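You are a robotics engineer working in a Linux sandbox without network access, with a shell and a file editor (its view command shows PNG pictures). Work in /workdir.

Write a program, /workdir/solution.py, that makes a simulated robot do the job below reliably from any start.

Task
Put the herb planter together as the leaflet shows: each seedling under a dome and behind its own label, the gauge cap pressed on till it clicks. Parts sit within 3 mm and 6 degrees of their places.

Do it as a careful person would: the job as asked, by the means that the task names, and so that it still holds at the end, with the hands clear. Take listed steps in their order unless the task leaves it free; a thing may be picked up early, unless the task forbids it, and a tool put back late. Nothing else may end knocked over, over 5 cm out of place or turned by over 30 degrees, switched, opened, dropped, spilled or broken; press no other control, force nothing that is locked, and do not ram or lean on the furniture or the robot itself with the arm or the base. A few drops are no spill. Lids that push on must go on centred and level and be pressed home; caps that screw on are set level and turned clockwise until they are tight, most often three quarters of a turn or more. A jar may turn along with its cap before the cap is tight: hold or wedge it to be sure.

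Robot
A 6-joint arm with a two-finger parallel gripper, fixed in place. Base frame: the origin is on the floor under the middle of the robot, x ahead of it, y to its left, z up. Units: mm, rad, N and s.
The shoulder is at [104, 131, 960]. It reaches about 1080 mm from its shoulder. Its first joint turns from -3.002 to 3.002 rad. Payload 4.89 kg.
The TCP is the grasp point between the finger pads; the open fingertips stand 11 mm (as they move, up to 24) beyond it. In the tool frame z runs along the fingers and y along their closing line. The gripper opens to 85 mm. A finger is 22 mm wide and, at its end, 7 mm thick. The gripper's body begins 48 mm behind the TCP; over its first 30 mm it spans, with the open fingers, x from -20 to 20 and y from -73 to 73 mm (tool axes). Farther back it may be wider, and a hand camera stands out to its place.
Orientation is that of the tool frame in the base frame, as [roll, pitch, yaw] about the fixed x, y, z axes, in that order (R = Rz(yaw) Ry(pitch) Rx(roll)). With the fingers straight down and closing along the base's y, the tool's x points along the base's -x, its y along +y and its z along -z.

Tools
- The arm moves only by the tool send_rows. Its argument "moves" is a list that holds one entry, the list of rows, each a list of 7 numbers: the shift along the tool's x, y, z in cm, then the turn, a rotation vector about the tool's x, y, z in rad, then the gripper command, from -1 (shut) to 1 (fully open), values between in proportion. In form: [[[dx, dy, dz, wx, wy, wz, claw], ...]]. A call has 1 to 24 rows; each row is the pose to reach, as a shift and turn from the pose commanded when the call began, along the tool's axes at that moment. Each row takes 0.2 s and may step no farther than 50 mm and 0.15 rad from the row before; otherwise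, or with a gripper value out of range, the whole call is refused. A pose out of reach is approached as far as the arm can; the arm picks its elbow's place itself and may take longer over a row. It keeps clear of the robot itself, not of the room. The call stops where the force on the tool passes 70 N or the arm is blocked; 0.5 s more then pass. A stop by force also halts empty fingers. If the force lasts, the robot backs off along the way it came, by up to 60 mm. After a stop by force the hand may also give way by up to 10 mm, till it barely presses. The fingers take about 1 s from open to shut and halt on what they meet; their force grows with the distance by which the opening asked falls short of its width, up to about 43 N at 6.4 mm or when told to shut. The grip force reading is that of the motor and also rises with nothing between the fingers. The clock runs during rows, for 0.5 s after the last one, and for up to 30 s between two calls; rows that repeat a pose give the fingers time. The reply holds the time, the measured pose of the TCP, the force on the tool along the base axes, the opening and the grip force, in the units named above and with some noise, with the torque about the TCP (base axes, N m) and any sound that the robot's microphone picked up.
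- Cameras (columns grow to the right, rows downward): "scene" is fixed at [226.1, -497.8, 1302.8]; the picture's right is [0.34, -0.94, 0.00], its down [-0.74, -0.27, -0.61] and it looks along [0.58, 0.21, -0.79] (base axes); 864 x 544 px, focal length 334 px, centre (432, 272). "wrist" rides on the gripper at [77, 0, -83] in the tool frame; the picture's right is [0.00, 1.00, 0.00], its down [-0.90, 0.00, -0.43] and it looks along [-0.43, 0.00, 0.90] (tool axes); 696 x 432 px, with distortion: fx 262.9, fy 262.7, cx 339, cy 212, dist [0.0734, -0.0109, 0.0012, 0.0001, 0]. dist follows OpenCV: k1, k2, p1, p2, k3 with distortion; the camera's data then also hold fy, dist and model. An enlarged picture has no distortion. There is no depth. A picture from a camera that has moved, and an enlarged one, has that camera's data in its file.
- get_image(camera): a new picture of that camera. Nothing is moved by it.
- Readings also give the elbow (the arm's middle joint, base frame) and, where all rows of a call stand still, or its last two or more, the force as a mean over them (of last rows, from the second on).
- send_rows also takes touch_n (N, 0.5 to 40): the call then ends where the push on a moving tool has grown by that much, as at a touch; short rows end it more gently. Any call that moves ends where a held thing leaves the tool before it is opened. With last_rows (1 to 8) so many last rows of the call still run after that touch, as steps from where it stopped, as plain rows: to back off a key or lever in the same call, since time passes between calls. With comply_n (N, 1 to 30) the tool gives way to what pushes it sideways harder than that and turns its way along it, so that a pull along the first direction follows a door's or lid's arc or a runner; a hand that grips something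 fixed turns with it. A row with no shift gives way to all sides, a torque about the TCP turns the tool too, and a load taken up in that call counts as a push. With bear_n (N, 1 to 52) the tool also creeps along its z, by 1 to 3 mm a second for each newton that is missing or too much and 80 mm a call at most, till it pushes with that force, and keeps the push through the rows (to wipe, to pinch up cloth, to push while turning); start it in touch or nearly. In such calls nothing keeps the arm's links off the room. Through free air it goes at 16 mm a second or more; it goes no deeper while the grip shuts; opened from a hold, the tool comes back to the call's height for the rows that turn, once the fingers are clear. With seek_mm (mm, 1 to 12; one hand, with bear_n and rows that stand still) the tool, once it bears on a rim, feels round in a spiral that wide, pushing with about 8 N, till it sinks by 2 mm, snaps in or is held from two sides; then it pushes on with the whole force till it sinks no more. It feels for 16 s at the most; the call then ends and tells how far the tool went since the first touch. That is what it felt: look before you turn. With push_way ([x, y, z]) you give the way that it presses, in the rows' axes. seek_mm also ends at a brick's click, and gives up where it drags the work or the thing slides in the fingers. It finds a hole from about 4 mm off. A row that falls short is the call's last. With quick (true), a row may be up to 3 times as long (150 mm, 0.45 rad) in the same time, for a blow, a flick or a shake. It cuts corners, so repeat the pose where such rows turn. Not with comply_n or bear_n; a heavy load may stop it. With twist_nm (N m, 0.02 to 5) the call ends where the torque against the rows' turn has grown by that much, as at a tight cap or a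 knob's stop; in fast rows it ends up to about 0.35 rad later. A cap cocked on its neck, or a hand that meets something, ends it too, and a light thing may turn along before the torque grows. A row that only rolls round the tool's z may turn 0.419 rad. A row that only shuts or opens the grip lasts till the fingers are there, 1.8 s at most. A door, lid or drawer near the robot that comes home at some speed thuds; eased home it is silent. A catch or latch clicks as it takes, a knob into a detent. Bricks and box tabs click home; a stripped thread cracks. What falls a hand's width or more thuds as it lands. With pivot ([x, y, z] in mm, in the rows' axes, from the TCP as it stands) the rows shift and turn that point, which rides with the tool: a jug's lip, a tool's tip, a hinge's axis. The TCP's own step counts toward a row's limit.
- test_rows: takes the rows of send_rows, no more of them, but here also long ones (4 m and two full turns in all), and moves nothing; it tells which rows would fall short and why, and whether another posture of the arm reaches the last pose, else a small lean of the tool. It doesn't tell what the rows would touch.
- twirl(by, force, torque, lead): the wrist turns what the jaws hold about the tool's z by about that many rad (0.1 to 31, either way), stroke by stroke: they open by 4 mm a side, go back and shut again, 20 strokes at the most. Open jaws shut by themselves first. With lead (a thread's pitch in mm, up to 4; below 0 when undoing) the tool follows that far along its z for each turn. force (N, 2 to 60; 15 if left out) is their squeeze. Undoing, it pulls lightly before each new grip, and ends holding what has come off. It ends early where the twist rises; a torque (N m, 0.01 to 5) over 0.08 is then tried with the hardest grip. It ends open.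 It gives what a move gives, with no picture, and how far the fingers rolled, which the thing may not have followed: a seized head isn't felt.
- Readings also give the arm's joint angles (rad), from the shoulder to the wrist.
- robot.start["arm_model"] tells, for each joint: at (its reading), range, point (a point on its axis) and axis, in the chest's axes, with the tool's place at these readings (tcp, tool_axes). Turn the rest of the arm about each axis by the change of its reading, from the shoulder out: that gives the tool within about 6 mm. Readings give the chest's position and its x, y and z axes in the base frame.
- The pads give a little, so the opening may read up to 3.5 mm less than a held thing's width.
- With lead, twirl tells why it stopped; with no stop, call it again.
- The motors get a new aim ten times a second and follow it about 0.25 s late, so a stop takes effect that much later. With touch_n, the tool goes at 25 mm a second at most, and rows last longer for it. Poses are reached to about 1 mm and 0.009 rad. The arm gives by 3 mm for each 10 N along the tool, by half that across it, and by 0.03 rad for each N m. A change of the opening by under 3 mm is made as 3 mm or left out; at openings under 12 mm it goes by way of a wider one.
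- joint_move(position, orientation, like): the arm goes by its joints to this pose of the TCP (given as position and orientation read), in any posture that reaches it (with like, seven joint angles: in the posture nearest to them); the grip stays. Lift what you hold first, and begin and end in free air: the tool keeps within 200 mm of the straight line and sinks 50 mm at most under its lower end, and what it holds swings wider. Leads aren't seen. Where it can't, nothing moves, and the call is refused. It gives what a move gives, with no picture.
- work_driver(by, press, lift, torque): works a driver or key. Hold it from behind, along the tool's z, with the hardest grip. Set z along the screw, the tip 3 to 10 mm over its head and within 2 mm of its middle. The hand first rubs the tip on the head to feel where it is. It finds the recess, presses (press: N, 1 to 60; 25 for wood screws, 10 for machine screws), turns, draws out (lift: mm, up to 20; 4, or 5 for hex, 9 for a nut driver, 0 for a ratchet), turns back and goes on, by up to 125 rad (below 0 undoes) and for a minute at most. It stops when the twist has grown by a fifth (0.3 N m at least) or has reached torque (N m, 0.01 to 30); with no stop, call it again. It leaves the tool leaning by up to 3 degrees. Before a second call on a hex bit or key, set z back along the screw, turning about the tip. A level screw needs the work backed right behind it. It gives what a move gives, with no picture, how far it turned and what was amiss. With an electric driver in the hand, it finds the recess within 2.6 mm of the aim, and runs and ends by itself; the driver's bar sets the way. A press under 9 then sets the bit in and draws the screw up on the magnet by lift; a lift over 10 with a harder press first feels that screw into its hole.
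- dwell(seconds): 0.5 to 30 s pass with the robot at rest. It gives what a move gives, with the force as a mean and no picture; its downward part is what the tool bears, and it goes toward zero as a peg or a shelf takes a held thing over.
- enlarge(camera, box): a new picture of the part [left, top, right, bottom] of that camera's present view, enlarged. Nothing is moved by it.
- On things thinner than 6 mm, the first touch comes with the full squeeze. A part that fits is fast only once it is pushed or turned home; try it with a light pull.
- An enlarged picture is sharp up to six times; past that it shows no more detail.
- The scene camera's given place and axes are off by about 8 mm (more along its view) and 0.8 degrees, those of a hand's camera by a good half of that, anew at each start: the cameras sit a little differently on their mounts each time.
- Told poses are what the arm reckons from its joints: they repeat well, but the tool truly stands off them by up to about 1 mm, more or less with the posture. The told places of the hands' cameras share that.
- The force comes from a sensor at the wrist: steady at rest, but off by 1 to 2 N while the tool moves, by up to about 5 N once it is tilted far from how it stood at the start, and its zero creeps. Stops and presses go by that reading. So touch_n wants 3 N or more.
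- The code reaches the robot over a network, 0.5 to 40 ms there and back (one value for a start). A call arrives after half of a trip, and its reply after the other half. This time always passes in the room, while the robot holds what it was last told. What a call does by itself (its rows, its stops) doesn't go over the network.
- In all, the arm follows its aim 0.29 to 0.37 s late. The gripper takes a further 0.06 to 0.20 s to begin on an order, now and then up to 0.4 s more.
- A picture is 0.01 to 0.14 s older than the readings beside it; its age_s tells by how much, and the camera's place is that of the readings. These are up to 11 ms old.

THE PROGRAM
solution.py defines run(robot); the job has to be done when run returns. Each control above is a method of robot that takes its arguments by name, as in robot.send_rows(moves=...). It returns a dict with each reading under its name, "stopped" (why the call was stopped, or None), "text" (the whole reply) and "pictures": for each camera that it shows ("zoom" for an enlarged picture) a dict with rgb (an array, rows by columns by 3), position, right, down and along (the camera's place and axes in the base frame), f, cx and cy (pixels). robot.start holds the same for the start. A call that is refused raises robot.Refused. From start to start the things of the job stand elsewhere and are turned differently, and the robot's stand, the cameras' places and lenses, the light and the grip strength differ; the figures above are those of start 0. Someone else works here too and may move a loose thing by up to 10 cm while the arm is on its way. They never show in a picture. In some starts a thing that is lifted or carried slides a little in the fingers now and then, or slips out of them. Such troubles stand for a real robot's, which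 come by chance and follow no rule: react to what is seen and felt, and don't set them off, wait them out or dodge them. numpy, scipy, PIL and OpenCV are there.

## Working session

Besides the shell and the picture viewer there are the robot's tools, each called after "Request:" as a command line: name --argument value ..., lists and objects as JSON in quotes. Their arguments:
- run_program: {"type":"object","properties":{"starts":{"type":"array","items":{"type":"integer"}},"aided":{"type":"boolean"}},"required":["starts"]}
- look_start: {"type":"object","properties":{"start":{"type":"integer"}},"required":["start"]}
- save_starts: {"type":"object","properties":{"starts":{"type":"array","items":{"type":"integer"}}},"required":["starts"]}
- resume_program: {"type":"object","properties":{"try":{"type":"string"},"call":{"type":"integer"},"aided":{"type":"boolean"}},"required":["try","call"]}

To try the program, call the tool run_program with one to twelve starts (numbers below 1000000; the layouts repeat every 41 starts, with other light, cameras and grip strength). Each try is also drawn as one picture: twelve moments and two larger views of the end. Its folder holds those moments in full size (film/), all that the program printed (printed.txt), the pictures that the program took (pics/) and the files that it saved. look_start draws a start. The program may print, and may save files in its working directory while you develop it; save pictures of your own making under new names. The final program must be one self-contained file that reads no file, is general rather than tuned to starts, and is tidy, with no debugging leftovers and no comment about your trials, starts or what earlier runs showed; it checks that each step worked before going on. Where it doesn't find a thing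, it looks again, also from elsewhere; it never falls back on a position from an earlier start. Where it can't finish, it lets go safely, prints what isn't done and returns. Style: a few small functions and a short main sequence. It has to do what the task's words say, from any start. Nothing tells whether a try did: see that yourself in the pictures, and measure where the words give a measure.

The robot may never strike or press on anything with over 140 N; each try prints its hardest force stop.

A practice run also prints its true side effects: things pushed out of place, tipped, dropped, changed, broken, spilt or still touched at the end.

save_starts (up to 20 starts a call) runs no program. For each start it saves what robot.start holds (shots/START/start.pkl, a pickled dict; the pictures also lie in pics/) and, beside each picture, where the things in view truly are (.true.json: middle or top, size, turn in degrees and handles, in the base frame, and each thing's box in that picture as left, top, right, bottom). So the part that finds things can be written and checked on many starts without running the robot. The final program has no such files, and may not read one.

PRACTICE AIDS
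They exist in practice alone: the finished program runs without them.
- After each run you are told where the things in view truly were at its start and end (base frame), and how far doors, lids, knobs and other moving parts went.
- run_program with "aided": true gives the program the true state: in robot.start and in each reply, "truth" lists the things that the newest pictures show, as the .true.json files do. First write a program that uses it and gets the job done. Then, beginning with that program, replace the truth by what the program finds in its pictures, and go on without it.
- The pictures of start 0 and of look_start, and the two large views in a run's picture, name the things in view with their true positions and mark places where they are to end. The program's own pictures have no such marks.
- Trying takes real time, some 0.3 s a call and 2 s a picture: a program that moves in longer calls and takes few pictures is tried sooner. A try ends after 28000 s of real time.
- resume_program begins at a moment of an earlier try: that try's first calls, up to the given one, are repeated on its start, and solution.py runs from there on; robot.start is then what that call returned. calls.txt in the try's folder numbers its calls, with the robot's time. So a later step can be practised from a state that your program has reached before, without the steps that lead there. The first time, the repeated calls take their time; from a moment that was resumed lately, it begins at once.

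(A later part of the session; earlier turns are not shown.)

Request:
run_program --starts '[136,147,4,167,169,172,173,179,183,184,187,193]' --aided true

```text
start 136: the program ran to its end; ended at 958 s after 557 calls; force stops 0; side effects: none; picture: runs/073_start136/film.png
truly, at the start (base frame, mm): planter deck middle [606.0, -295.0, 750.0], turned -137.0 degrees; planter pot middle [1064.0, -25.0, 769.0], turned -63.0 degrees; basil seedling middle [901.0, -183.0, 791.0], turned -128.0 degrees; basil label middle [438.0, -722.0, 774.0], turned -129.0 degrees; seedling dome middle [528.0, -511.0, 777.0], turned -159.0 degrees; planter pot middle [1038.0, -289.0, 769.0], turned 131.0 degrees; purple basil seedling middle [857.0, -240.0, 791.0], turned -128.0 degrees; purple basil label middle [532.0, -605.0, 774.0], turned -129.0 degrees; seedling dome middle [462.0, -572.0, 777.0], turned -120.0 degrees; planter pot middle [770.0, -133.0, 769.0], turned 57.0 degrees; chive seedling middle [946.0, -127.0, 794.0], turned -128.0 degrees; chive label middle [485.0, -664.0, 774.0], turned -129.0 degrees; seedling dome middle [373.0, -508.0, 777.0], turned -132.0 degrees; gauge tube middle [553.0, -668.0, 794.0], turned -129.0 degrees; gauge float middle [503.0, -730.0, 803.0], turned -129.0 degrees; gauge cap middle [403.0, -429.0, 752.0], turned 127.0 degrees
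truly, at the end (base frame, mm): planter deck middle [703.0, -392.0, 808.0], turned -135.0 degrees; planter pot middle [684.0, -429.0, 786.0], turned -98.0 degrees; basil seedling middle [787.0, -327.0, 807.0], turned -162.0 degrees; basil label middle [752.0, -292.0, 828.0], turned -135.0 degrees; seedling dome middle [787.0, -327.0, 844.0], turned -138.0 degrees; planter pot middle [787.0, -327.0, 786.0], turned 65.0 degrees; purple basil seedling middle [735.0, -379.0, 807.0], turned -140.0 degrees; purple basil label middle [700.0, -343.0, 828.0], turned -135.0 degrees; seedling dome middle [735.0, -379.0, 844.0], turned -88.0 degrees; planter pot middle [735.0, -379.0, 786.0], turned -11.0 degrees; chive seedling middle [683.0, -429.0, 810.0], turned -161.0 degrees; chive label middle [649.0, -394.0, 828.0], turned -135.0 degrees; seedling dome middle [684.0, -430.0, 844.0], turned -106.0 degrees; gauge tube middle [637.0, -477.0, 790.0], turned -111.0 degrees; gauge float middle [636.0, -477.0, 804.0], turned -110.0 degrees; gauge cap middle [636.0, -477.0, 853.0], turned -109.0 degrees
[62] Stopped short, as the pot is not where it was.
[557] The planter is put together.

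start 147: the program ran to its end; ended at 658 s after 399 calls; force stops 0; side effects: none; picture: runs/073_start147/film.png
truly, at the start (base frame, mm): planter deck middle [596.0, -286.0, 750.0], turned -128.0 degrees; planter pot middle [858.0, -198.0, 769.0], turned -85.0 degrees; basil seedling middle [892.0, -377.0, 791.0], turned -144.0 degrees; basil label middle [385.0, -794.0, 774.0], turned -146.0 degrees; seedling dome middle [403.0, -467.0, 777.0], turned -147.0 degrees; planter pot middle [763.0, -101.0, 769.0], turned 27.0 degrees; purple basil seedling middle [834.0, -418.0, 791.0], turned -144.0 degrees; purple basil label middle [510.0, -711.0, 774.0], turned -146.0 degrees; seedling dome middle [436.0, -634.0, 777.0], turned -134.0 degrees; planter pot middle [1052.0, -179.0, 769.0], turned 76.0 degrees; chive seedling middle [951.0, -335.0, 794.0], turned -144.0 degrees; chive label middle [447.0, -752.0, 774.0], turned -146.0 degrees; seedling dome middle [308.0, -681.0, 777.0], turned -148.0 degrees; gauge tube middle [512.0, -777.0, 794.0], turned -146.0 degrees; gauge float middle [445.0, -821.0, 803.0], turned -146.0 degrees; gauge cap middle [438.0, -531.0, 767.0], turned -139.0 degrees
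truly, at the end (base frame, mm): planter deck middle [631.0, -463.0, 808.0], turned -135.0 degrees; planter pot middle [715.0, -399.0, 786.0], turned -160.0 degrees; basil seedling middle [715.0, -398.0, 807.0], turned -169.0 degrees; basil label middle [679.0, -364.0, 828.0], turned -135.0 degrees; seedling dome middle [715.0, -398.0, 844.0], turned -122.0 degrees; planter pot middle [664.0, -449.0, 786.0], turned -28.0 degrees; purple basil seedling middle [663.0, -450.0, 807.0], turned -152.0 degrees; purple basil label middle [628.0, -414.0, 828.0], turned -136.0 degrees; seedling dome middle [663.0, -449.0, 844.0], turned -110.0 degrees; planter pot middle [613.0, -500.0, 786.0], turned 53.0 degrees; chive seedling middle [613.0, -499.0, 810.0], turned -172.0 degrees; chive label middle [578.0, -465.0, 828.0], turned -135.0 degrees; seedling dome middle [612.0, -500.0, 844.0], turned -122.0 degrees; gauge tube middle [565.0, -548.0, 790.0], turned -121.0 degrees; gauge float middle [566.0, -549.0, 804.0], turned -131.0 degrees; gauge cap middle [565.0, -548.0, 853.0], turned -113.0 degrees
[399] The planter is put together.

start 4: the program ran to its end; ended at 1065 s after 596 calls; force stops 0; side effects: none; picture: runs/073_start4/film.png
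truly, at the start (base frame, mm): planter deck middle [529.0, -287.0, 750.0], turned -139.0 degrees; planter pot middle [1036.0, -342.0, 769.0], turned -106.0 degrees; basil seedling middle [901.0, -206.0, 791.0], turned -136.0 degrees; basil label middle [393.0, -712.0, 774.0], turned -129.0 degrees; seedling dome middle [428.0, -504.0, 777.0], turned -110.0 degrees; planter pot middle [653.0, -117.0, 769.0], turned -12.0 degrees; purple basil seedling middle [850.0, -257.0, 791.0], turned -136.0 degrees; purple basil label middle [487.0, -595.0, 774.0], turned -129.0 degrees; seedling dome middle [360.0, -563.0, 777.0], turned -137.0 degrees; planter pot middle [729.0, -181.0, 769.0], turned -136.0 degrees; chive seedling middle [953.0, -156.0, 794.0], turned -136.0 degrees; chive label middle [440.0, -653.0, 774.0], turned -129.0 degrees; seedling dome middle [261.0, -579.0, 777.0], turned -130.0 degrees; gauge tube middle [509.0, -657.0, 794.0], turned -129.0 degrees; gauge float middle [459.0, -720.0, 803.0], turned -129.0 degrees; gauge cap middle [315.0, -424.0, 767.0], turned -127.0 degrees
truly, at the end (base frame, mm): planter deck middle [632.0, -392.0, 808.0], turned -135.0 degrees; planter pot middle [613.0, -429.0, 786.0], turned -173.0 degrees; basil seedling middle [715.0, -329.0, 807.0], turned -160.0 degrees; basil label middle [680.0, -293.0, 828.0], turned -135.0 degrees; seedling dome middle [715.0, -328.0, 844.0], turned -75.0 degrees; planter pot middle [664.0, -378.0, 786.0], turned -78.0 degrees; purple basil seedling middle [664.0, -378.0, 807.0], turned -151.0 degrees; purple basil label middle [629.0, -343.0, 828.0], turned -135.0 degrees; seedling dome middle [664.0, -379.0, 844.0], turned -113.0 degrees; planter pot middle [715.0, -328.0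, 786.0], turned -110.0 degrees; chive seedling middle [612.0, -429.0, 810.0], turned -162.0 degrees; chive label middle [577.0, -394.0, 828.0], turned 45.0 degrees; seedling dome middle [613.0, -429.0, 844.0], turned -94.0 degrees; gauge tube middle [565.0, -479.0, 790.0], turned -99.0 degrees; gauge float middle [565.0, -478.0, 804.0], turned -110.0 degrees; gauge cap middle [565.0, -478.0, 853.0], turned -119.0 degrees
[317] Stopped short, as the dome is not where it was.
[421] Stopped short, as the purple basil label slipped out of the fingers.
[500] Stopped short, as the chive label slipped out of the fingers.
[596] The planter is put together.

start 167: the program ran to its end; ended at 808 s after 460 calls; force stops 0; side effects: none; picture: runs/073_start167/film.png
truly, at the start (base frame, mm): planter deck middle [636.0, -187.0, 750.0], turned -134.0 degrees; planter pot middle [823.0, -7.0, 769.0], turned 35.0 degrees; basil seedling middle [839.0, -190.0, 791.0], turned -138.0 degrees; basil label middle [365.0, -730.0, 774.0], turned -126.0 degrees; seedling dome middle [429.0, -405.0, 777.0], turned 111.0 degrees; planter pot middle [903.0, -272.0, 769.0], turned -33.0 degrees; purple basil seedling middle [786.0, -237.0, 791.0], turned -138.0 degrees; purple basil label middle [453.0, -609.0, 774.0], turned -126.0 degrees; seedling dome middle [376.0, -572.0, 777.0], turned 109.0 degrees; planter pot middle [679.0, -536.0, 769.0], turned -124.0 degrees; chive seedling middle [893.0, -142.0, 794.0], turned -138.0 degrees; chive label middle [409.0, -670.0, 774.0], turned -126.0 degrees; seedling dome middle [279.0, -508.0, 777.0], turned -100.0 degrees; gauge tube middle [478.0, -671.0, 794.0], turned -126.0 degrees; gauge float middle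 [430.0, -735.0, 803.0], turned -126.0 degrees; gauge cap middle [390.0, -466.0, 767.0], turned -157.0 degrees
truly, at the end (base frame, mm): planter deck middle [632.0, -391.0, 808.0], turned -135.0 degrees; planter pot middle [613.0, -429.0, 786.0], turned 39.0 degrees; basil seedling middle [715.0, -329.0, 807.0], turned -165.0 degrees; basil label middle [680.0, -292.0, 828.0], turned -136.0 degrees; seedling dome middle [715.0, -330.0, 844.0], turned 136.0 degrees; planter pot middle [715.0, -329.0, 786.0], turned -9.0 degrees; purple basil seedling middle [665.0, -379.0, 807.0], turned -154.0 degrees; purple basil label middle [629.0, -342.0, 828.0], turned -135.0 degrees; seedling dome middle [664.0, -379.0, 844.0], turned 134.0 degrees; planter pot middle [664.0, -379.0, 786.0], turned -83.0 degrees; chive seedling middle [612.0, -429.0, 810.0], turned -163.0 degrees; chive label middle [578.0, -393.0, 828.0], turned -136.0 degrees; seedling dome middle [613.0, -429.0, 844.0], turned -70.0 degrees; gauge tube middle [565.0, -478.0, 790.0], turned -132.0 degrees; gauge float middle [565.0, -479.0, 804.0], turned -112.0 degrees; gauge cap middle [565.0, -478.0, 853.0], turned -143.0 degrees
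[312] Stopped short, as the dome is not where it was.
[460] The planter is put together.

start 169: the program ran to its end; ended at 1091 s after 612 calls; force stops 0; side effects: none; picture: runs/073_start169/film.png
truly, at the start (base frame, mm): planter deck middle [623.0, -183.0, 750.0], turned -134.0 degrees; planter pot middle [965.0, 35.0, 769.0], turned 110.0 degrees; basil seedling middle [1005.0, -96.0, 791.0], turned -116.0 degrees; basil label middle [480.0, -609.0, 774.0], turned -131.0 degrees; seedling dome middle [565.0, -402.0, 777.0], turned -138.0 degrees; planter pot middle [863.0, -63.0, 769.0], turned -59.0 degrees; purple basil seedling middle [974.0, -161.0, 791.0], turned -116.0 degrees; purple basil label middle [578.0, -495.0, 774.0], turned -131.0 degrees; seedling dome middle [482.0, -453.0, 777.0], turned -159.0 degrees; planter pot middle [899.0, -291.0, 769.0], turned -145.0 degrees; chive seedling middle [1036.0, -31.0, 794.0], turned -116.0 degrees; chive label middle [529.0, -552.0, 774.0], turned -131.0 degrees; seedling dome middle [354.0, -468.0, 777.0], turned -133.0 degrees; gauge tube middle [597.0, -558.0, 794.0], turned -131.0 degrees; gauge float middle [545.0, -619.0, 803.0], turned -131.0 degrees; gauge cap middle [513.0, -344.0, 767.0], turned -149.0 degrees
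truly, at the end (base frame, mm): planter deck middle [739.0, -286.0, 808.0], turned -135.0 degrees; planter pot middle [721.0, -324.0, 786.0], turned 117.0 degrees; basil seedling middle [824.0, -224.0, 807.0], turned -158.0 degrees; basil label middle [787.0, -186.0, 828.0], turned -136.0 degrees; seedling dome middle [823.0, -223.0, 844.0], turned -115.0 degrees; planter pot middle [772.0, -274.0, 786.0], turned -46.0 degrees; purple basil seedling middle [772.0, -274.0, 807.0], turned -132.0 degrees; purple basil label middle [736.0, -237.0, 828.0], turned -137.0 degrees; seedling dome middle [772.0, -274.0, 844.0], turned -135.0 degrees; planter pot middle [823.0, -223.0, 786.0], turned -123.0 degrees; chive seedling middle [721.0, -325.0, 810.0], turned -141.0 degrees; chive label middle [686.0, -288.0, 828.0], turned -135.0 degrees; seedling dome middle [721.0, -324.0, 844.0], turned -98.0 degrees; gauge tube middle [673.0, -373.0, 790.0], turned -123.0 degrees; gauge float middle [672.0, -373.0, 804.0], turned -125.0 degrees; gauge cap middle [673.0, -373.0, 853.0], turned -117.0 degrees
[45] Stopped short, as the deck is not where it was.
[544] Stopped short, as the chive label slipped out of the fingers.
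[612] The planter is put together.

start 172: the program ran to its end; ended at 799 s after 471 calls; force stops 0; side effects: none; picture: runs/073_start172/film.png
truly, at the start (base frame, mm): planter deck middle [520.0, -286.0, 750.0], turned -132.0 degrees; planter pot middle [893.0, -91.0, 769.0], turned 161.0 degrees; basil seedling middle [901.0, -218.0, 791.0], turned -136.0 degrees; basil label middle [407.0, -701.0, 774.0], turned -133.0 degrees; seedling dome middle [478.0, -523.0, 777.0], turned -112.0 degrees; planter pot middle [690.0, -117.0, 769.0], turned 149.0 degrees; purple basil seedling middle [849.0, -267.0, 791.0], turned -136.0 degrees; purple basil label middle [509.0, -590.0, 774.0], turned -133.0 degrees; seedling dome middle [350.0, -536.0, 777.0], turned -116.0 degrees; planter pot middle [982.0, -446.0, 769.0], turned 88.0 degrees; chive seedling middle [953.0, -168.0, 794.0], turned -136.0 degrees; chive label middle [458.0, -645.0, 774.0], turned -133.0 degrees; seedling dome middle [393.0, -608.0, 777.0], turned -102.0 degrees; gauge tube middle [526.0, -654.0, 794.0], turned -133.0 degrees; gauge float middle [472.0, -713.0, 803.0], turned -133.0 degrees; gauge cap middle [427.0, -443.0, 767.0], turned -148.0 degrees
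truly, at the end (base frame, mm): planter deck middle [633.0, -391.0, 808.0], turned -135.0 degrees; planter pot middle [614.0, -429.0, 786.0], turned 97.0 degrees; basil seedling middle [716.0, -329.0, 807.0], turned -161.0 degrees; basil label middle [681.0, -291.0, 828.0], turned -134.0 degrees; seedling dome middle [716.0, -327.0, 844.0], turned -87.0 degrees; planter pot middle [716.0, -328.0, 786.0], turned 165.0 degrees; purple basil seedling middle [665.0, -379.0, 807.0], turned -149.0 degrees; purple basil label middle [630.0, -343.0, 828.0], turned -134.0 degrees; seedling dome middle [666.0, -379.0, 844.0], turned -91.0 degrees; planter pot middle [665.0, -379.0, 786.0], turned 125.0 degrees; chive seedling middle [614.0, -428.0, 810.0], turned -162.0 degrees; chive label middle [579.0, -393.0, 828.0], turned -134.0 degrees; seedling dome middle [614.0, -429.0, 844.0], turned -77.0 degrees; gauge tube middle [566.0, -479.0, 790.0], turned -117.0 degrees; gauge float middle [566.0, -478.0, 804.0], turned -117.0 degrees; gauge cap middle [567.0, -478.0, 853.0], turned 167.0 degrees
[422] Stopped short, as the chive label is not where it was.
[471] The planter is put together.

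start 173: the program ran to its end; ended at 780 s after 497 calls; force stops 0; side effects: none; picture: runs/073_start173/film.png
truly, at the start (base frame, mm): planter deck middle [452.0, -218.0, 750.0], turned -132.0 degrees; planter pot middle [744.0, 53.0, 769.0], turned 12.0 degrees; basil seedling middle [817.0, -145.0, 791.0], turned -127.0 degrees; basil label middle [338.0, -622.0, 774.0], turned -126.0 degrees; seedling dome middle [383.0, -420.0, 777.0], turned -141.0 degrees; planter pot middle [949.0, -344.0, 769.0], turned 155.0 degrees; purple basil seedling middle [774.0, -203.0, 791.0], turned -127.0 degrees; purple basil label middle [427.0, -501.0, 774.0], turned -126.0 degrees; seedling dome middle [297.0, -484.0, 777.0], turned -139.0 degrees; planter pot middle [645.0, 0.0, 769.0], turned 6.0 degrees; chive seedling middle [860.0, -87.0, 794.0], turned -127.0 degrees; chive label middle [382.0, -561.0, 774.0], turned -126.0 degrees; seedling dome middle [192.0, -526.0, 777.0], turned -157.0 degrees; gauge tube middle [451.0, -562.0, 794.0], turned -126.0 degrees; gauge float middle [404.0, -627.0, 803.0], turned -126.0 degrees; gauge cap middle [276.0, -360.0, 752.0], turned -34.0 degrees
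truly, at the end (base frame, mm): planter deck middle [562.0, -321.0, 808.0], turned -135.0 degrees; planter pot middle [543.0, -357.0, 786.0], turned -61.0 degrees; basil seedling middle [646.0, -257.0, 807.0], turned -164.0 degrees; basil label middle [610.0, -222.0, 828.0], turned -136.0 degrees; seedling dome middle [645.0, -257.0, 844.0], turned -107.0 degrees; planter pot middle [594.0, -307.0, 786.0], turned 113.0 degrees; purple basil seedling middle [595.0, -308.0, 807.0], turned -143.0 degrees; purple basil label middle [558.0, -271.0, 828.0], turned -136.0 degrees; seedling dome middle [594.0, -306.0, 844.0], turned -106.0 degrees; planter pot middle [646.0, -257.0, 786.0], turned 11.0 degrees; chive seedling middle [543.0, -358.0, 810.0], turned -147.0 degrees; chive label middle [508.0, -322.0, 828.0], turned -136.0 degrees; seedling dome middle [544.0, -357.0, 844.0], turned -112.0 degrees; gauge tube middle [495.0, -408.0, 790.0], turned -134.0 degrees; gauge float middle [495.0, -408.0, 804.0], turned -112.0 degrees; gauge cap middle [495.0, -408.0, 853.0], turned 90.0 degrees
[497] The planter is put together.

start 179: the program ran to its end; ended at 657 s after 405 calls; force stops 0; side effects: none; picture: runs/073_start179/film.png
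truly, at the start (base frame, mm): planter deck middle [637.0, -253.0, 750.0], turned 42.0 degrees; planter pot middle [937.0, 24.0, 769.0], turned -123.0 degrees; basil seedling middle [1001.0, -209.0, 791.0], turned -140.0 degrees; basil label middle [464.0, -703.0, 774.0], turned -127.0 degrees; seedling dome middle [516.0, -511.0, 777.0], turned -170.0 degrees; planter pot middle [878.0, -175.0, 769.0], turned 35.0 degrees; purple basil seedling middle [946.0, -255.0, 791.0], turned -140.0 degrees; purple basil label middle [554.0, -582.0, 774.0], turned -127.0 degrees; seedling dome middle [412.0, -515.0, 777.0], turned -139.0 degrees; planter pot middle [816.0, -87.0, 769.0], turned 4.0 degrees; chive seedling middle [1056.0, -163.0, 794.0], turned -140.0 degrees; chive label middle [509.0, -642.0, 774.0], turned -127.0 degrees; seedling dome middle [349.0, -559.0, 777.0], turned -123.0 degrees; gauge tube middle [578.0, -644.0, 794.0], turned -127.0 degrees; gauge float middle [530.0, -708.0, 803.0], turned -127.0 degrees; gauge cap middle [457.0, -423.0, 752.0], turned 2.0 degrees
truly, at the end (base frame, mm): planter deck middle [703.0, -393.0, 808.0], turned -135.0 degrees; planter pot middle [685.0, -430.0, 786.0], turned 172.0 degrees; basil seedling middle [787.0, -329.0, 807.0], turned -179.0 degrees; basil label middle [752.0, -293.0, 828.0], turned -135.0 degrees; seedling dome middle [787.0, -329.0, 844.0], turned -144.0 degrees; planter pot middle [787.0, -329.0, 786.0], turned 50.0 degrees; purple basil seedling middle [736.0, -379.0, 807.0], turned -153.0 degrees; purple basil label middle [700.0, -344.0, 828.0], turned -135.0 degrees; seedling dome middle [736.0, -379.0, 844.0], turned -103.0 degrees; planter pot middle [736.0, -379.0, 786.0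], turned -51.0 degrees; chive seedling middle [685.0, -431.0, 810.0], turned -177.0 degrees; chive label middle [650.0, -394.0, 828.0], turned -135.0 degrees; seedling dome middle [685.0, -430.0, 844.0], turned -86.0 degrees; gauge tube middle [637.0, -478.0, 790.0], turned -113.0 degrees; gauge float middle [637.0, -478.0, 804.0], turned -111.0 degrees; gauge cap middle [637.0, -478.0, 853.0], turned 110.0 degrees
[405] The planter is put together.

start 183: the program ran to its end; ended at 1285 s after 704 calls; force stops 0; side effects: none; picture: runs/073_start183/film.png
truly, at the start (base frame, mm): planter deck middle [500.0, -234.0, 750.0], turned -137.0 degrees; planter pot middle [1049.0, -130.0, 769.0], turned 155.0 degrees; basil seedling middle [902.0, -156.0, 791.0], turned -134.0 degrees; basil label middle [387.0, -580.0, 774.0], turned -142.0 degrees; seedling dome middle [410.0, -420.0, 777.0], turned -137.0 degrees; planter pot middle [808.0, -69.0, 769.0], turned -18.0 degrees; purple basil seedling middle [852.0, -208.0, 791.0], turned -134.0 degrees; purple basil label middle [506.0, -488.0, 774.0], turned -142.0 degrees; seedling dome middle [357.0, -473.0, 777.0], turned -114.0 degrees; planter pot middle [669.0, -78.0, 769.0], turned 171.0 degrees; chive seedling middle [952.0, -104.0, 794.0], turned -134.0 degrees; chive label middle [446.0, -534.0, 774.0], turned -142.0 degrees; seedling dome middle [290.0, -526.0, 777.0], turned -116.0 degrees; gauge tube middle [512.0, -554.0, 794.0], turned -142.0 degrees; gauge float middle [449.0, -603.0, 803.0], turned -142.0 degrees; gauge cap middle [330.0, -361.0, 767.0], turned -129.0 degrees
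truly, at the end (base frame, mm): planter deck middle [633.0, -321.0, 808.0], turned -135.0 degrees; planter pot middle [614.0, -358.0, 786.0], turned 128.0 degrees; basil seedling middle [715.0, -258.0, 807.0], turned -160.0 degrees; basil label middle [680.0, -222.0, 828.0], turned -135.0 degrees; seedling dome middle [715.0, -257.0, 844.0], turned -108.0 degrees; planter pot middle [665.0, -308.0, 786.0], turned -88.0 degrees; purple basil seedling middle [665.0, -308.0, 807.0], turned -141.0 degrees; purple basil label middle [630.0, -273.0, 828.0], turned -135.0 degrees; seedling dome middle [665.0, -308.0, 844.0], turned -80.0 degrees; planter pot middle [715.0, -257.0, 786.0], turned -170.0 degrees; chive seedling middle [614.0, -357.0, 810.0], turned -163.0 degrees; chive label middle [579.0, -322.0, 828.0], turned -135.0 degrees; seedling dome middle [613.0, -359.0, 844.0], turned -80.0 degrees; gauge tube middle [566.0, -408.0, 790.0], turned -118.0 degrees; gauge float middle [566.0, -409.0, 804.0], turned -116.0 degrees; gauge cap middle [567.0, -407.0, 853.0], turned -173.0 degrees
[51] Stopped short, as the deck slipped out of the fingers.
[603] Stopped short, as the chive label is not where it was.
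[663] Stopped short, as the chive label is not where it was.
[704] The planter is put together.

start 184: the program ran to its end; ended at 729 s after 428 calls; force stops 0; side effects: none; picture: runs/073_start184/film.png
truly, at the start (base frame, mm): planter deck middle [554.0, -268.0, 750.0], turned 41.0 degrees; planter pot middle [767.0, -56.0, 769.0], turned 118.0 degrees; basil seedling middle [876.0, -137.0, 791.0], turned -125.0 degrees; basil label middle [377.0, -736.0, 774.0], turned -127.0 degrees; seedling dome middle [462.0, -504.0, 777.0], turned -133.0 degrees; planter pot middle [955.0, -340.0, 769.0], turned 43.0 degrees; purple basil seedling middle [834.0, -196.0, 791.0], turned -125.0 degrees; purple basil label middle [467.0, -616.0, 774.0], turned -127.0 degrees; seedling dome middle [412.0, -571.0, 777.0], turned -108.0 degrees; planter pot middle [771.0, -458.0, 769.0], turned 142.0 degrees; chive seedling middle [917.0, -78.0, 794.0], turned -125.0 degrees; chive label middle [422.0, -676.0, 774.0], turned -127.0 degrees; seedling dome middle [331.0, -610.0, 777.0], turned -133.0 degrees; gauge tube middle [491.0, -677.0, 794.0], turned -127.0 degrees; gauge float middle [443.0, -742.0, 803.0], turned -127.0 degrees; gauge cap middle [341.0, -405.0, 752.0], turned 118.0 degrees
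truly, at the end (base frame, mm): planter deck middle [633.0, -391.0, 808.0], turned -135.0 degrees; planter pot middle [614.0, -429.0, 786.0], turned 63.0 degrees; basil seedling middle [715.0, -326.0, 807.0], turned -162.0 degrees; basil label middle [679.0, -291.0, 828.0], turned -135.0 degrees; seedling dome middle [715.0, -327.0, 844.0], turned -111.0 degrees; planter pot middle [664.0, -377.0, 786.0], turned -1.0 degrees; purple basil seedling middle [665.0, -378.0, 807.0], turned -156.0 degrees; purple basil label middle [629.0, -342.0, 828.0], turned -135.0 degrees; seedling dome middle [665.0, -377.0, 844.0], turned -82.0 degrees; planter pot middle [715.0, -327.0, 786.0], turned 89.0 degrees; chive seedling middle [614.0, -429.0, 810.0], turned -162.0 degrees; chive label middle [578.0, -394.0, 828.0], turned -135.0 degrees; seedling dome middle [614.0, -429.0, 844.0], turned -98.0 degrees; gauge tube middle [567.0, -479.0, 790.0], turned -131.0 degrees; gauge float middle [567.0, -479.0, 804.0], turned -108.0 degrees; gauge cap middle [567.0, -479.0, 853.0], turned -176.0 degrees
[428] The planter is put together.

start 187: the program ran to its end; ended at 1038 s after 583 calls; force stops 0; side effects: none; picture: runs/073_start187/film.png
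truly, at the start (base frame, mm): planter deck middle [600.0, -209.0, 750.0], turned -130.0 degrees; planter pot middle [866.0, -67.0, 769.0], turned 103.0 degrees; basil seedling middle [966.0, -154.0, 791.0], turned -120.0 degrees; basil label middle [471.0, -647.0, 774.0], turned -124.0 degrees; seedling dome middle [527.0, -443.0, 777.0], turned -145.0 degrees; planter pot middle [832.0, 45.0, 769.0], turned -20.0 degrees; purple basil seedling middle [930.0, -216.0, 791.0], turned -120.0 degrees; purple basil label middle [556.0, -524.0, 774.0], turned -124.0 degrees; seedling dome middle [437.0, -476.0, 777.0], turned -145.0 degrees; planter pot middle [872.0, -314.0, 769.0], turned 68.0 degrees; chive seedling middle [1001.0, -91.0, 794.0], turned -120.0 degrees; chive label middle [514.0, -586.0, 774.0], turned -124.0 degrees; seedling dome middle [362.0, -439.0, 777.0], turned -141.0 degrees; gauge tube middle [583.0, -584.0, 794.0], turned -124.0 degrees; gauge float middle [537.0, -650.0, 803.0], turned -124.0 degrees; gauge cap middle [442.0, -341.0, 767.0], turned -142.0 degrees
truly, at the end (base frame, mm): planter deck middle [703.0, -321.0, 808.0], turned -135.0 degrees; planter pot middle [736.0, -308.0, 786.0], turned 26.0 degrees; basil seedling middle [786.0, -257.0, 807.0], turned -155.0 degrees; basil label middle [751.0, -221.0, 828.0], turned -136.0 degrees; seedling dome middle [786.0, -257.0, 844.0], turned -117.0 degrees; planter pot middle [684.0, -359.0, 786.0], turned -20.0 degrees; purple basil seedling middle [735.0, -308.0, 807.0], turned -135.0 degrees; purple basil label middle [701.0, -272.0, 828.0], turned -135.0 degrees; seedling dome middle [736.0, -308.0, 844.0], turned -118.0 degrees; planter pot middle [787.0, -257.0, 786.0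], turned 16.0 degrees; chive seedling middle [684.0, -359.0, 810.0], turned -158.0 degrees; chive label middle [650.0, -322.0, 828.0], turned -136.0 degrees; seedling dome middle [684.0, -359.0, 844.0], turned -114.0 degrees; gauge tube middle [636.0, -406.0, 790.0], turned -140.0 degrees; gauge float middle [636.0, -406.0, 804.0], turned -93.0 degrees; gauge cap middle [636.0, -406.0, 853.0], turned -67.0 degrees
[46] Stopped short, as the deck is not where it was.
[583] The planter is put together.

start 193: the program ran to its end; ended at 1609 s after 811 calls; force stops 0; side effects: none; picture: runs/073_start193/film.png
truly, at the start (base frame, mm): planter deck middle [554.0, -235.0, 750.0], turned -130.0 degrees; planter pot middle [908.0, 104.0, 769.0], turned -80.0 degrees; basil seedling middle [941.0, -269.0, 791.0], turned -135.0 degrees; basil label middle [450.0, -693.0, 774.0], turned -128.0 degrees; seedling dome middle [504.0, -520.0, 777.0], turned -124.0 degrees; planter pot middle [775.0, -158.0, 769.0], turned -104.0 degrees; purple basil seedling middle [890.0, -319.0, 791.0], turned -135.0 degrees; purple basil label middle [542.0, -575.0, 774.0], turned -128.0 degrees; seedling dome middle [464.0, -458.0, 777.0], turned -122.0 degrees; planter pot middle [808.0, -401.0, 769.0], turned 86.0 degrees; chive seedling middle [992.0, -218.0, 794.0], turned -135.0 degrees; chive label middle [496.0, -634.0, 774.0], turned -128.0 degrees; seedling dome middle [413.0, -600.0, 777.0], turned -168.0 degrees; gauge tube middle [565.0, -637.0, 794.0], turned -128.0 degrees; gauge float middle [516.0, -700.0, 803.0], turned -128.0 degrees; gauge cap middle [368.0, -399.0, 767.0], turned -170.0 degrees
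truly, at the end (base frame, mm): planter deck middle [733.0, -292.0, 817.0], turned -134.0 degrees; planter pot middle [908.0, 104.0, 769.0], turned -80.0 degrees; basil seedling middle [941.0, -269.0, 791.0], turned -135.0 degrees; basil label middle [450.0, -693.0, 774.0], turned -128.0 degrees; seedling dome middle [504.0, -520.0, 777.0], turned -124.0 degrees; planter pot middle [775.0, -158.0, 769.0], turned -104.0 degrees; purple basil seedling middle [890.0, -319.0, 791.0], turned -135.0 degrees; purple basil label middle [542.0, -575.0, 774.0], turned -128.0 degrees; seedling dome middle [464.0, -458.0, 777.0], turned -122.0 degrees; planter pot middle [766.0, -273.0, 827.0], turned 161.0 degrees; chive seedling middle [992.0, -218.0, 794.0], turned -135.0 degrees; chive label middle [496.0, -634.0, 774.0], turned -128.0 degrees; seedling dome middle [413.0, -600.0, 777.0], turned -168.0 degrees; gauge tube middle [565.0, -637.0, 794.0], turned -128.0 degrees; gauge float middle [516.0, -700.0, 803.0], turned -128.0 degrees; gauge cap middle [368.0, -399.0, 767.0], turned -170.0 degrees
[195] Stopped short, as the left pot does not go in.
[252] Stopped short, as the pot slipped out of the fingers.
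[392] Stopped short, as the left pot does not go in.
[533] Stopped short, as the left pot does not go in.
[667] Stopped short, as the left pot does not go in.
[803] Stopped short, as the left pot does not go in.
[811] Not done: left pot, middle pot, right pot, basil seedling, purple basil seedling, chive seedling, gauge tube, gauge float, gauge cap, left dome, middle dome, right dome, basil label, purple basil label, chive label, the cap's click.
```

```bash
cd /workdir; grep -v '^  > [^t]' runs/073_start193/log.txt | cut -c1-190 | head -45
```

```text
   track trough [ 668.1 -357.1  740. ] -134.86 moved [-0.2 -0.4  0. ] m0.85 #1  
survey 691s mount [ 2.3 -4.1  3.6] [-8.3 -6.7 -5.7] wb [ 99.7 100.3 100. ]
  > trough [ 668.1 -357.1  774.6] -134.9  0.85
PLACE deck call 41 t 59.9
   track deck [ 554.3 -235.1  740. ] -130.15 moved [-0.4  0.8  0. ] m0.80 #2  ERR [ 0.3 -0.1] 0.0 tilt 0
   track deck [ 551.5 -245.4  740. ] -130.45 moved [ -2.8 -10.3   0. ] m0.48 #3  ERR [-46.5 -55.4] 0.0 tilt 0
   tilt 0 roll -1.56 w 14.0 f 43.7
  INSERT call 49
   hold foot(tool)  [-0.  -0.4  0.4] turn [ 0.4 -0.1 -0.1] m0.42 w 14.0 #4  ERR [-50.9 -51.6] 0.7 tilt 0
      [55] stop: row 11: touch as was asked; the commande [ 645.4 -327.2  837.9] [0.3, -0.1, -1.7] 14.0
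      [58] stop: row 3: touch as was asked; the commanded [ 644.3 -328.7  834.6] [0.1, 0.7, 0.3] 14.0
      [61] stop: row 8: touch as was asked; the commanded [ 644.6 -325.9  834.6] [0.0, 0.8, 0.5] 14.0
      [64] stop: row 9: touch as was asked; the commanded [ 644.  -327.   834.5] [0.6, 0.7, -0.9] 14.0
      [67] stop: row 9: touch as was asked; the commanded [ 644.4 -328.5  834.5] [0.4, 1.1, 0.0] 14.0
      [70] stop: row 5: touch as was asked; the commanded [ 645.4 -329.2  840.1] [0.4, 0.8, -2.0] 14.0
      [73] stop: row 3: touch as was asked; the commanded [ 644.8 -330.   834.5] [-4.1, 4.9, 0.8] 14.0
      [76] stop: row 5: touch as was asked; the commanded [ 648.1 -329.   840.9] [0.5, 0.1, -2.1] 14.0
      [79] stop: row 3: touch as was asked; the commanded [ 646.4 -328.9  834.7] [-1.0, 1.5, -1.1] 14.0
      [82] stop: row 8: touch as was asked; the commanded [ 647.1 -326.3  834.6] [0.7, 0.6, -0.7] 14.0
   hold foot(tool)  [-0.6 -0.2  0.7] turn [ 0.3 -3.1  0. ] m0.41 w 14.0 #5  ERR [-50.5 -51.3] 3.2 tilt 3
      [89] stop: row 10: touch as was asked; the commande [ 646.  -326.5  839.2] [0.8, 0.1, -2.4] 14.0
      [92] stop: row 3: touch as was asked; the commanded [ 646.2 -328.9  834.5] [0.5, 0.5, -0.3] 14.0
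   in at [ 0.1 -2.4  3.2] seat [ 668.1 -357.1  798. ] [0.5, 0.5, -0.3]
   track deck [ 669.7 -358.5  798. ] -134.88 moved [ 1.6 -1.4  0. ] m0.36 #6  ERR [-49.3 -49.5] 0.0 tilt 3
PLACE left pot call 95 t 179.7
   track pot [ 808.  -401.1  740. ]  moved [-0.9  0.2  0. ] m0.79 #7  ERR [ 0.1 -0.1] 0.0 tilt 0
   track pot [ 807.7 -400.9  740. ]  moved [-0.3  0.2  0. ] m0.73 #8  ERR [-0.2  0.1] 0.0 tilt 0
   tilt 0 roll 0.05 w 51.5 f 19.4
  INSERT call 104
   hold foot(tool)  [-1.1 -0.3  1.4] turn [-0.3 -0.4  0. ] m0.68 w 51.5 #9  ERR [ 0.9 -0.1] -2.1 tilt 0
   track deck [ 669.1 -359.5  798. ] -134.86 moved [-0.6 -1.   0. ] m0.39 #10  ERR [-49.9 -50.5] 0.0 tilt 3
      [112] stop: row 9: touch as was asked; the commanded [ 752.3 -295.2  835.8] [0.0, -0.1, -0.4] 52.0
      [116] stop: row 3: touch as was asked; the commanded [ 750.4 -291.5  835.9] [0.8, 0.0, 0.6] 51.5
      [120] stop: row 3: touch as was asked; the commanded [ 747.6 -294.5  835.8] [0.5, 0.5, 0.0] 52.0
      [124] stop: row 3: touch as was asked; the commanded [ 749.6 -298.2  835.6] [0.6, -0.3, -0.2] 51.5
      [128] stop: row 3: touch as was asked; the commanded [ 752.7 -298.5  835.9] [0.3, -0.7, -0.1] 51.5
      [131] stop: row 20: touch as was asked; the commande [ 755.2 -295.9  836.2] [0.2, 0.0, 0.0] 51.5
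      [135] stop: row 3: touch as was asked; the commanded [ 755.2 -292.8  836.2] [0.8, -0.1, -0.3] 52.0
   hold foot(tool)  [0.3 0.  0. ] turn [-0. -0. -0.] m0.71 w 51.5 #11  ERR [1.1 0. ] -1.8 tilt 0
   track deck [ 670.2 -357.8  798. ] -134.98 moved [1.1 1.7 0. ] m0.37 #12  ERR [-50.8 -50.8] 0.0 tilt 3
      [144] stop: row 9: touch as was asked; the commanded [ 753.2 -293.7  836.1] [-0.2, 0.0, 0.9] 52.0
      [147] stop: row 14: touch as was asked; the commande [ 749.5 -290.1  851.1] [1.8, -0.7, -0.9] 51.5
      [151] stop: row 3: touch as was asked; the commanded [ 747.4 -294.5  836. ] [-1.2, -0.7, 4.1] 51.5
      [155] stop: row 3: touch as was asked; the commanded [ 751.6 -298.5  835.7] [0.4, 0.1, -0.2] 51.5
      [158] stop: row 14: touch as was asked; the commande [ 755.9 -297.4  852.4] [-0.1, 1.1, -0.5] 51.5
```

View /workdir/runs/073_start193/film.png

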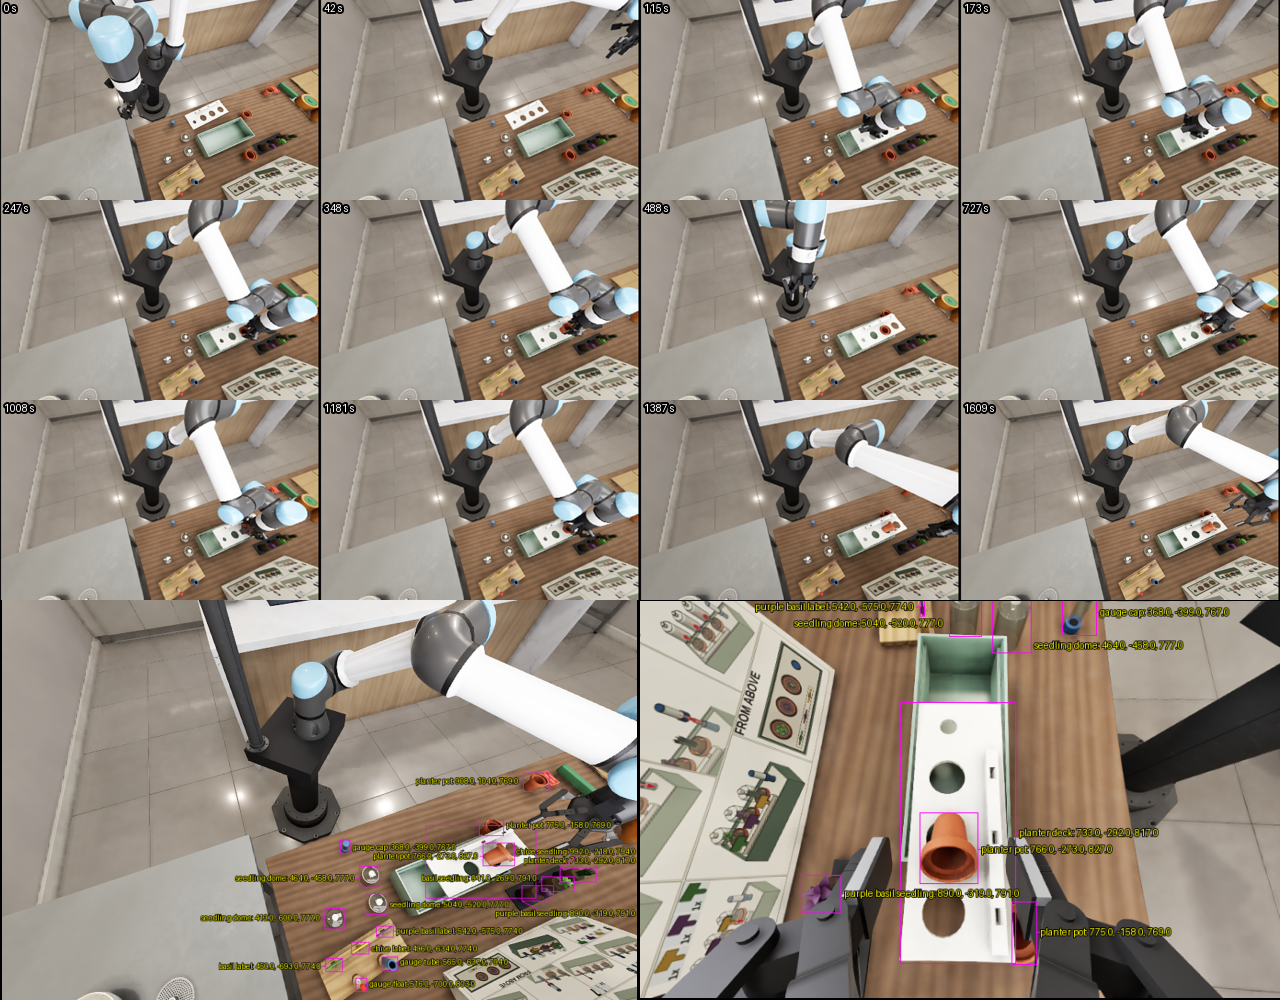

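```bash
cd /workdir && for r in 172 183; do echo "=== $r"; sed -n '/PLACE chive label/,$p' runs/073_start$r/log.txt | grep -v '^  >' | cut -c1-180 | head -48; done
```

```text
=== 172
PLACE chive label call 402 t 670.5
   track chive label [ 458.4 -646.4  750. ] -132.85 moved [-0.6 -0.1 -0. ] m0.66 #76  ERR [ 0.4 -1.4] -0.0 tilt 0
   track chive label [ 458.  -646.4  750. ] -132.61 moved [-0.4  0.   0. ] m0.64 #77  ERR [ 0.  -1.4] -0.0 tilt 0
   tilt 10 roll 1.06 w 2.8 f 23.1
  INSERT call 412
   hold foot(tool)  [-0.5 -0.3  0.3] turn [-0.5 -1.2  0.8] m0.38 w 2.8 #78  ERR [-0.5 -0.6] 0.2 tilt 0
   track deck [ 633.6 -391.5  798. ] -134.83 moved [0.1 0.  0. ] m0.51 #79  ERR [ 0.6 -0.5] -0.0 tilt 0
      [419] stop: row 14: touch as was asked; the commande [ 576.1 -397.9  860.2] [0.2, 0.3, 0.9] 2.8
   in at [-0.3 -0.3  0.5] seat [ 579.2 -393.8  804. ] [0.2, 0.3, 0.9]
   track chive label [ 579.2 -393.8  804. ] -134.83 moved [0. 0. 0.] m0.14 #80 FAIL ERR [ 0.2 -0.8] -0.0 tilt 0
Stopped short, as the chive label is not where it was.
   strays chive label call 447 39s [ 581. -394.  829.]/0.28 [ 638. -398.  755.]/0.00 [ 584. -411.  809.]/0.19 [ 608. -400.  781.]/0.06 [ 579. -379.  854.]/0.12 [ 581. -465.  746.]/
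   examine chive label [ 580.8 -393.8  828.6] m0.28 -> [ 580.4 -393.7  827.8] tilt 1 m0.50 #81 42s ERR [ 1.4 -0.7] -0.2 tilt 0
survey 126s mount [ 1.9 -3.2  1.8] [ 2.4  7.5 -1.6] wb [ 97.2 100.6 102.4]
PLACE chive label call 455 t 766.8
   examine chive label [ 580.4 -393.7  827.8] m0.50 -> [ 580.1 -393.6  828. ] tilt 0 m0.45 #82 23s ERR [ 1.1 -0.6] -0.0 tilt 0
INSPECT call 463
   GAUGE [ 0.6  0.4 -1.2] tilt 0.9 m0.52 ERR [ 0.8 -1.1] -0.2 tilt 1 | tube ERR [1.8 0.5] -0.0 tilt 1 call 471
    left dome [ 0.2  0.9 -0.3] tilt 0.6 0.47 ERR [0.7 0.4] -0.3 tilt 0
    middle dome [ 0.5 -0.6 -0.4] tilt 0.2 0.48 ERR [ 0.4 -0.3] -0.4 tilt 0
    right dome [ 0.8 -0.  -0.4] tilt 0.3 0.50 ERR [ 1.4 -0.6] -0.4 tilt 0
    basil label [-0.8  0.1 -0.2] tilt 0.5 0.54 ERR [ 0.7 -0.6] -0.2 tilt 0
    purple basil label [-0.2  0.3 -0.1] tilt 0.6 0.53 ERR [ 0.7 -0.2] -0.1 tilt 0
    chive label [-0.8  0.2 -0.3] tilt 0.8 0.30 ERR [ 1.3 -0.8] -0.3 tilt 0
The planter is put together.
=== 183
PLACE chive label call 592 t 1084.5
   examine chive label [ 445.7 -532.7  774. ] m0.52 -> [ 446.2 -532.6  772.8] tilt 0 m0.53 #94 15s ERR [0.2 1.4] -1.2 tilt 0
   track chive label [ 446.3 -532.7  748.8] -142.11 moved [0. 0. 0.] m0.17 #95 FAIL ERR [0.2 1.4] -1.2 tilt 0
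Stopped short, as the chive label is not where it was.
   strays chive label call 628 41s [ 446. -534.  772.]/0.57 [ 449. -547.  767.]/0.42 [ 442. -506.  798.]/0.09 [ 435. -572.  746.]/0.07 [ 441. -476.  825.]/0.00 [ 422. -442.  859.]/
   examine chive label [ 446.4 -533.6  771.8] m0.57 -> [ 446.  -533.   773.1] tilt 1 m0.58 #96 29s ERR [0. 1.] -0.9 tilt 0
survey 100s mount [ 0.5 -2.8  1.5] [-12.3  -9.8 -12.4] wb [ 99.8  99.9 100.3]
PLACE chive label call 636 t 1177.6
   examine chive label [ 446.  -533.   773.1] m0.58 -> [ 446.1 -533.   772.9] tilt 1 m0.57 #97 17s ERR [0.1 1. ] -1.1 tilt 0
   track chive label [ 446.2 -534.2  748.9] -141.64 moved [-0.2 -0.8 -0. ] m0.40 #98  ERR [-0.1  0.2] -1.1 tilt 0
   track chive label [ 445.9 -534.   748.9] -141.77 moved [-0.3  0.1 -0. ] m0.62 #99  ERR [-0.4  0.3] -1.1 tilt 0
   tilt 10 roll 1.24 w 2.7 f 27.4
  INSERT call 653
   hold foot(tool)  [-1.9 -0.2  1. ] turn [-0.1 -0.8  0.3] m0.70 w 2.7 #100  ERR [-1.1  0. ] -2.3 tilt 0
   track deck [ 632.2 -320.9  798. ] -135.06 moved [ 0.1 -0.   0. ] m0.59 #101  ERR [-0.8  0.1] 0.0 tilt 0
   in at [-0.4  0.1 -2.4] seat [ 577.7 -322.9  804. ] [0.7, -0.5, 1.4]
   track chive label [ 577.7 -322.9  804. ] -135.06 moved [0. 0. 0.] m0.03 #102 FAIL ERR [-1.3 -0.9] 0.0 tilt 0
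Stopped short, as the chive label is not where it was.
survey 22s mount [ 0.5 -2.8  1.5] [-12.3  -9.8 -12.4] wb [ 99.8  99.9 100.3]
PLACE chive label call 688 t 1258.3
   examine chive label [ 578.6 -321.   828. ] m0.33 -> [ 578.6 -321.2  828. ] tilt 0 m0.50 #103 17s ERR [-0.4  0.8] 0.0 tilt 0
INSPECT call 696
   GAUGE [ 0.   0.4 -1. ] tilt 1.4 m0.60 ERR [-0.5  0.5] 0.0 tilt 1 | tube ERR [0.2 1.7] 0.0 tilt 1 call 704
    left dome [ 0.4  0.4 -0.4] tilt 0.7 0.47 ERR [0.1 1.2] -0.4 tilt 0
    middle dome [ 0.5  0.4 -0.3] tilt 0.1 0.49 ERR [0.3 1. ] -0.3 tilt 0
    right dome [-0.1 -0.9 -0.2] tilt 0.6 0.44 ERR [-0.   0.9] -0.2 tilt 0
    basil label [ 0.5  0.2 -0.2] tilt 0.2 0.57 ERR [0.2 1.1] -0.2 tilt 0
    purple basil label [ 0.4  0.7 -0.2] tilt 0.3 0.56 ERR [-0.4  1. ] -0.2 tilt 0
    chive label [-1.  -0.3 -0.5] tilt 0.9 0.30 ERR [-0.1  0.8] -0.5 tilt 0
The planter is put together.
```

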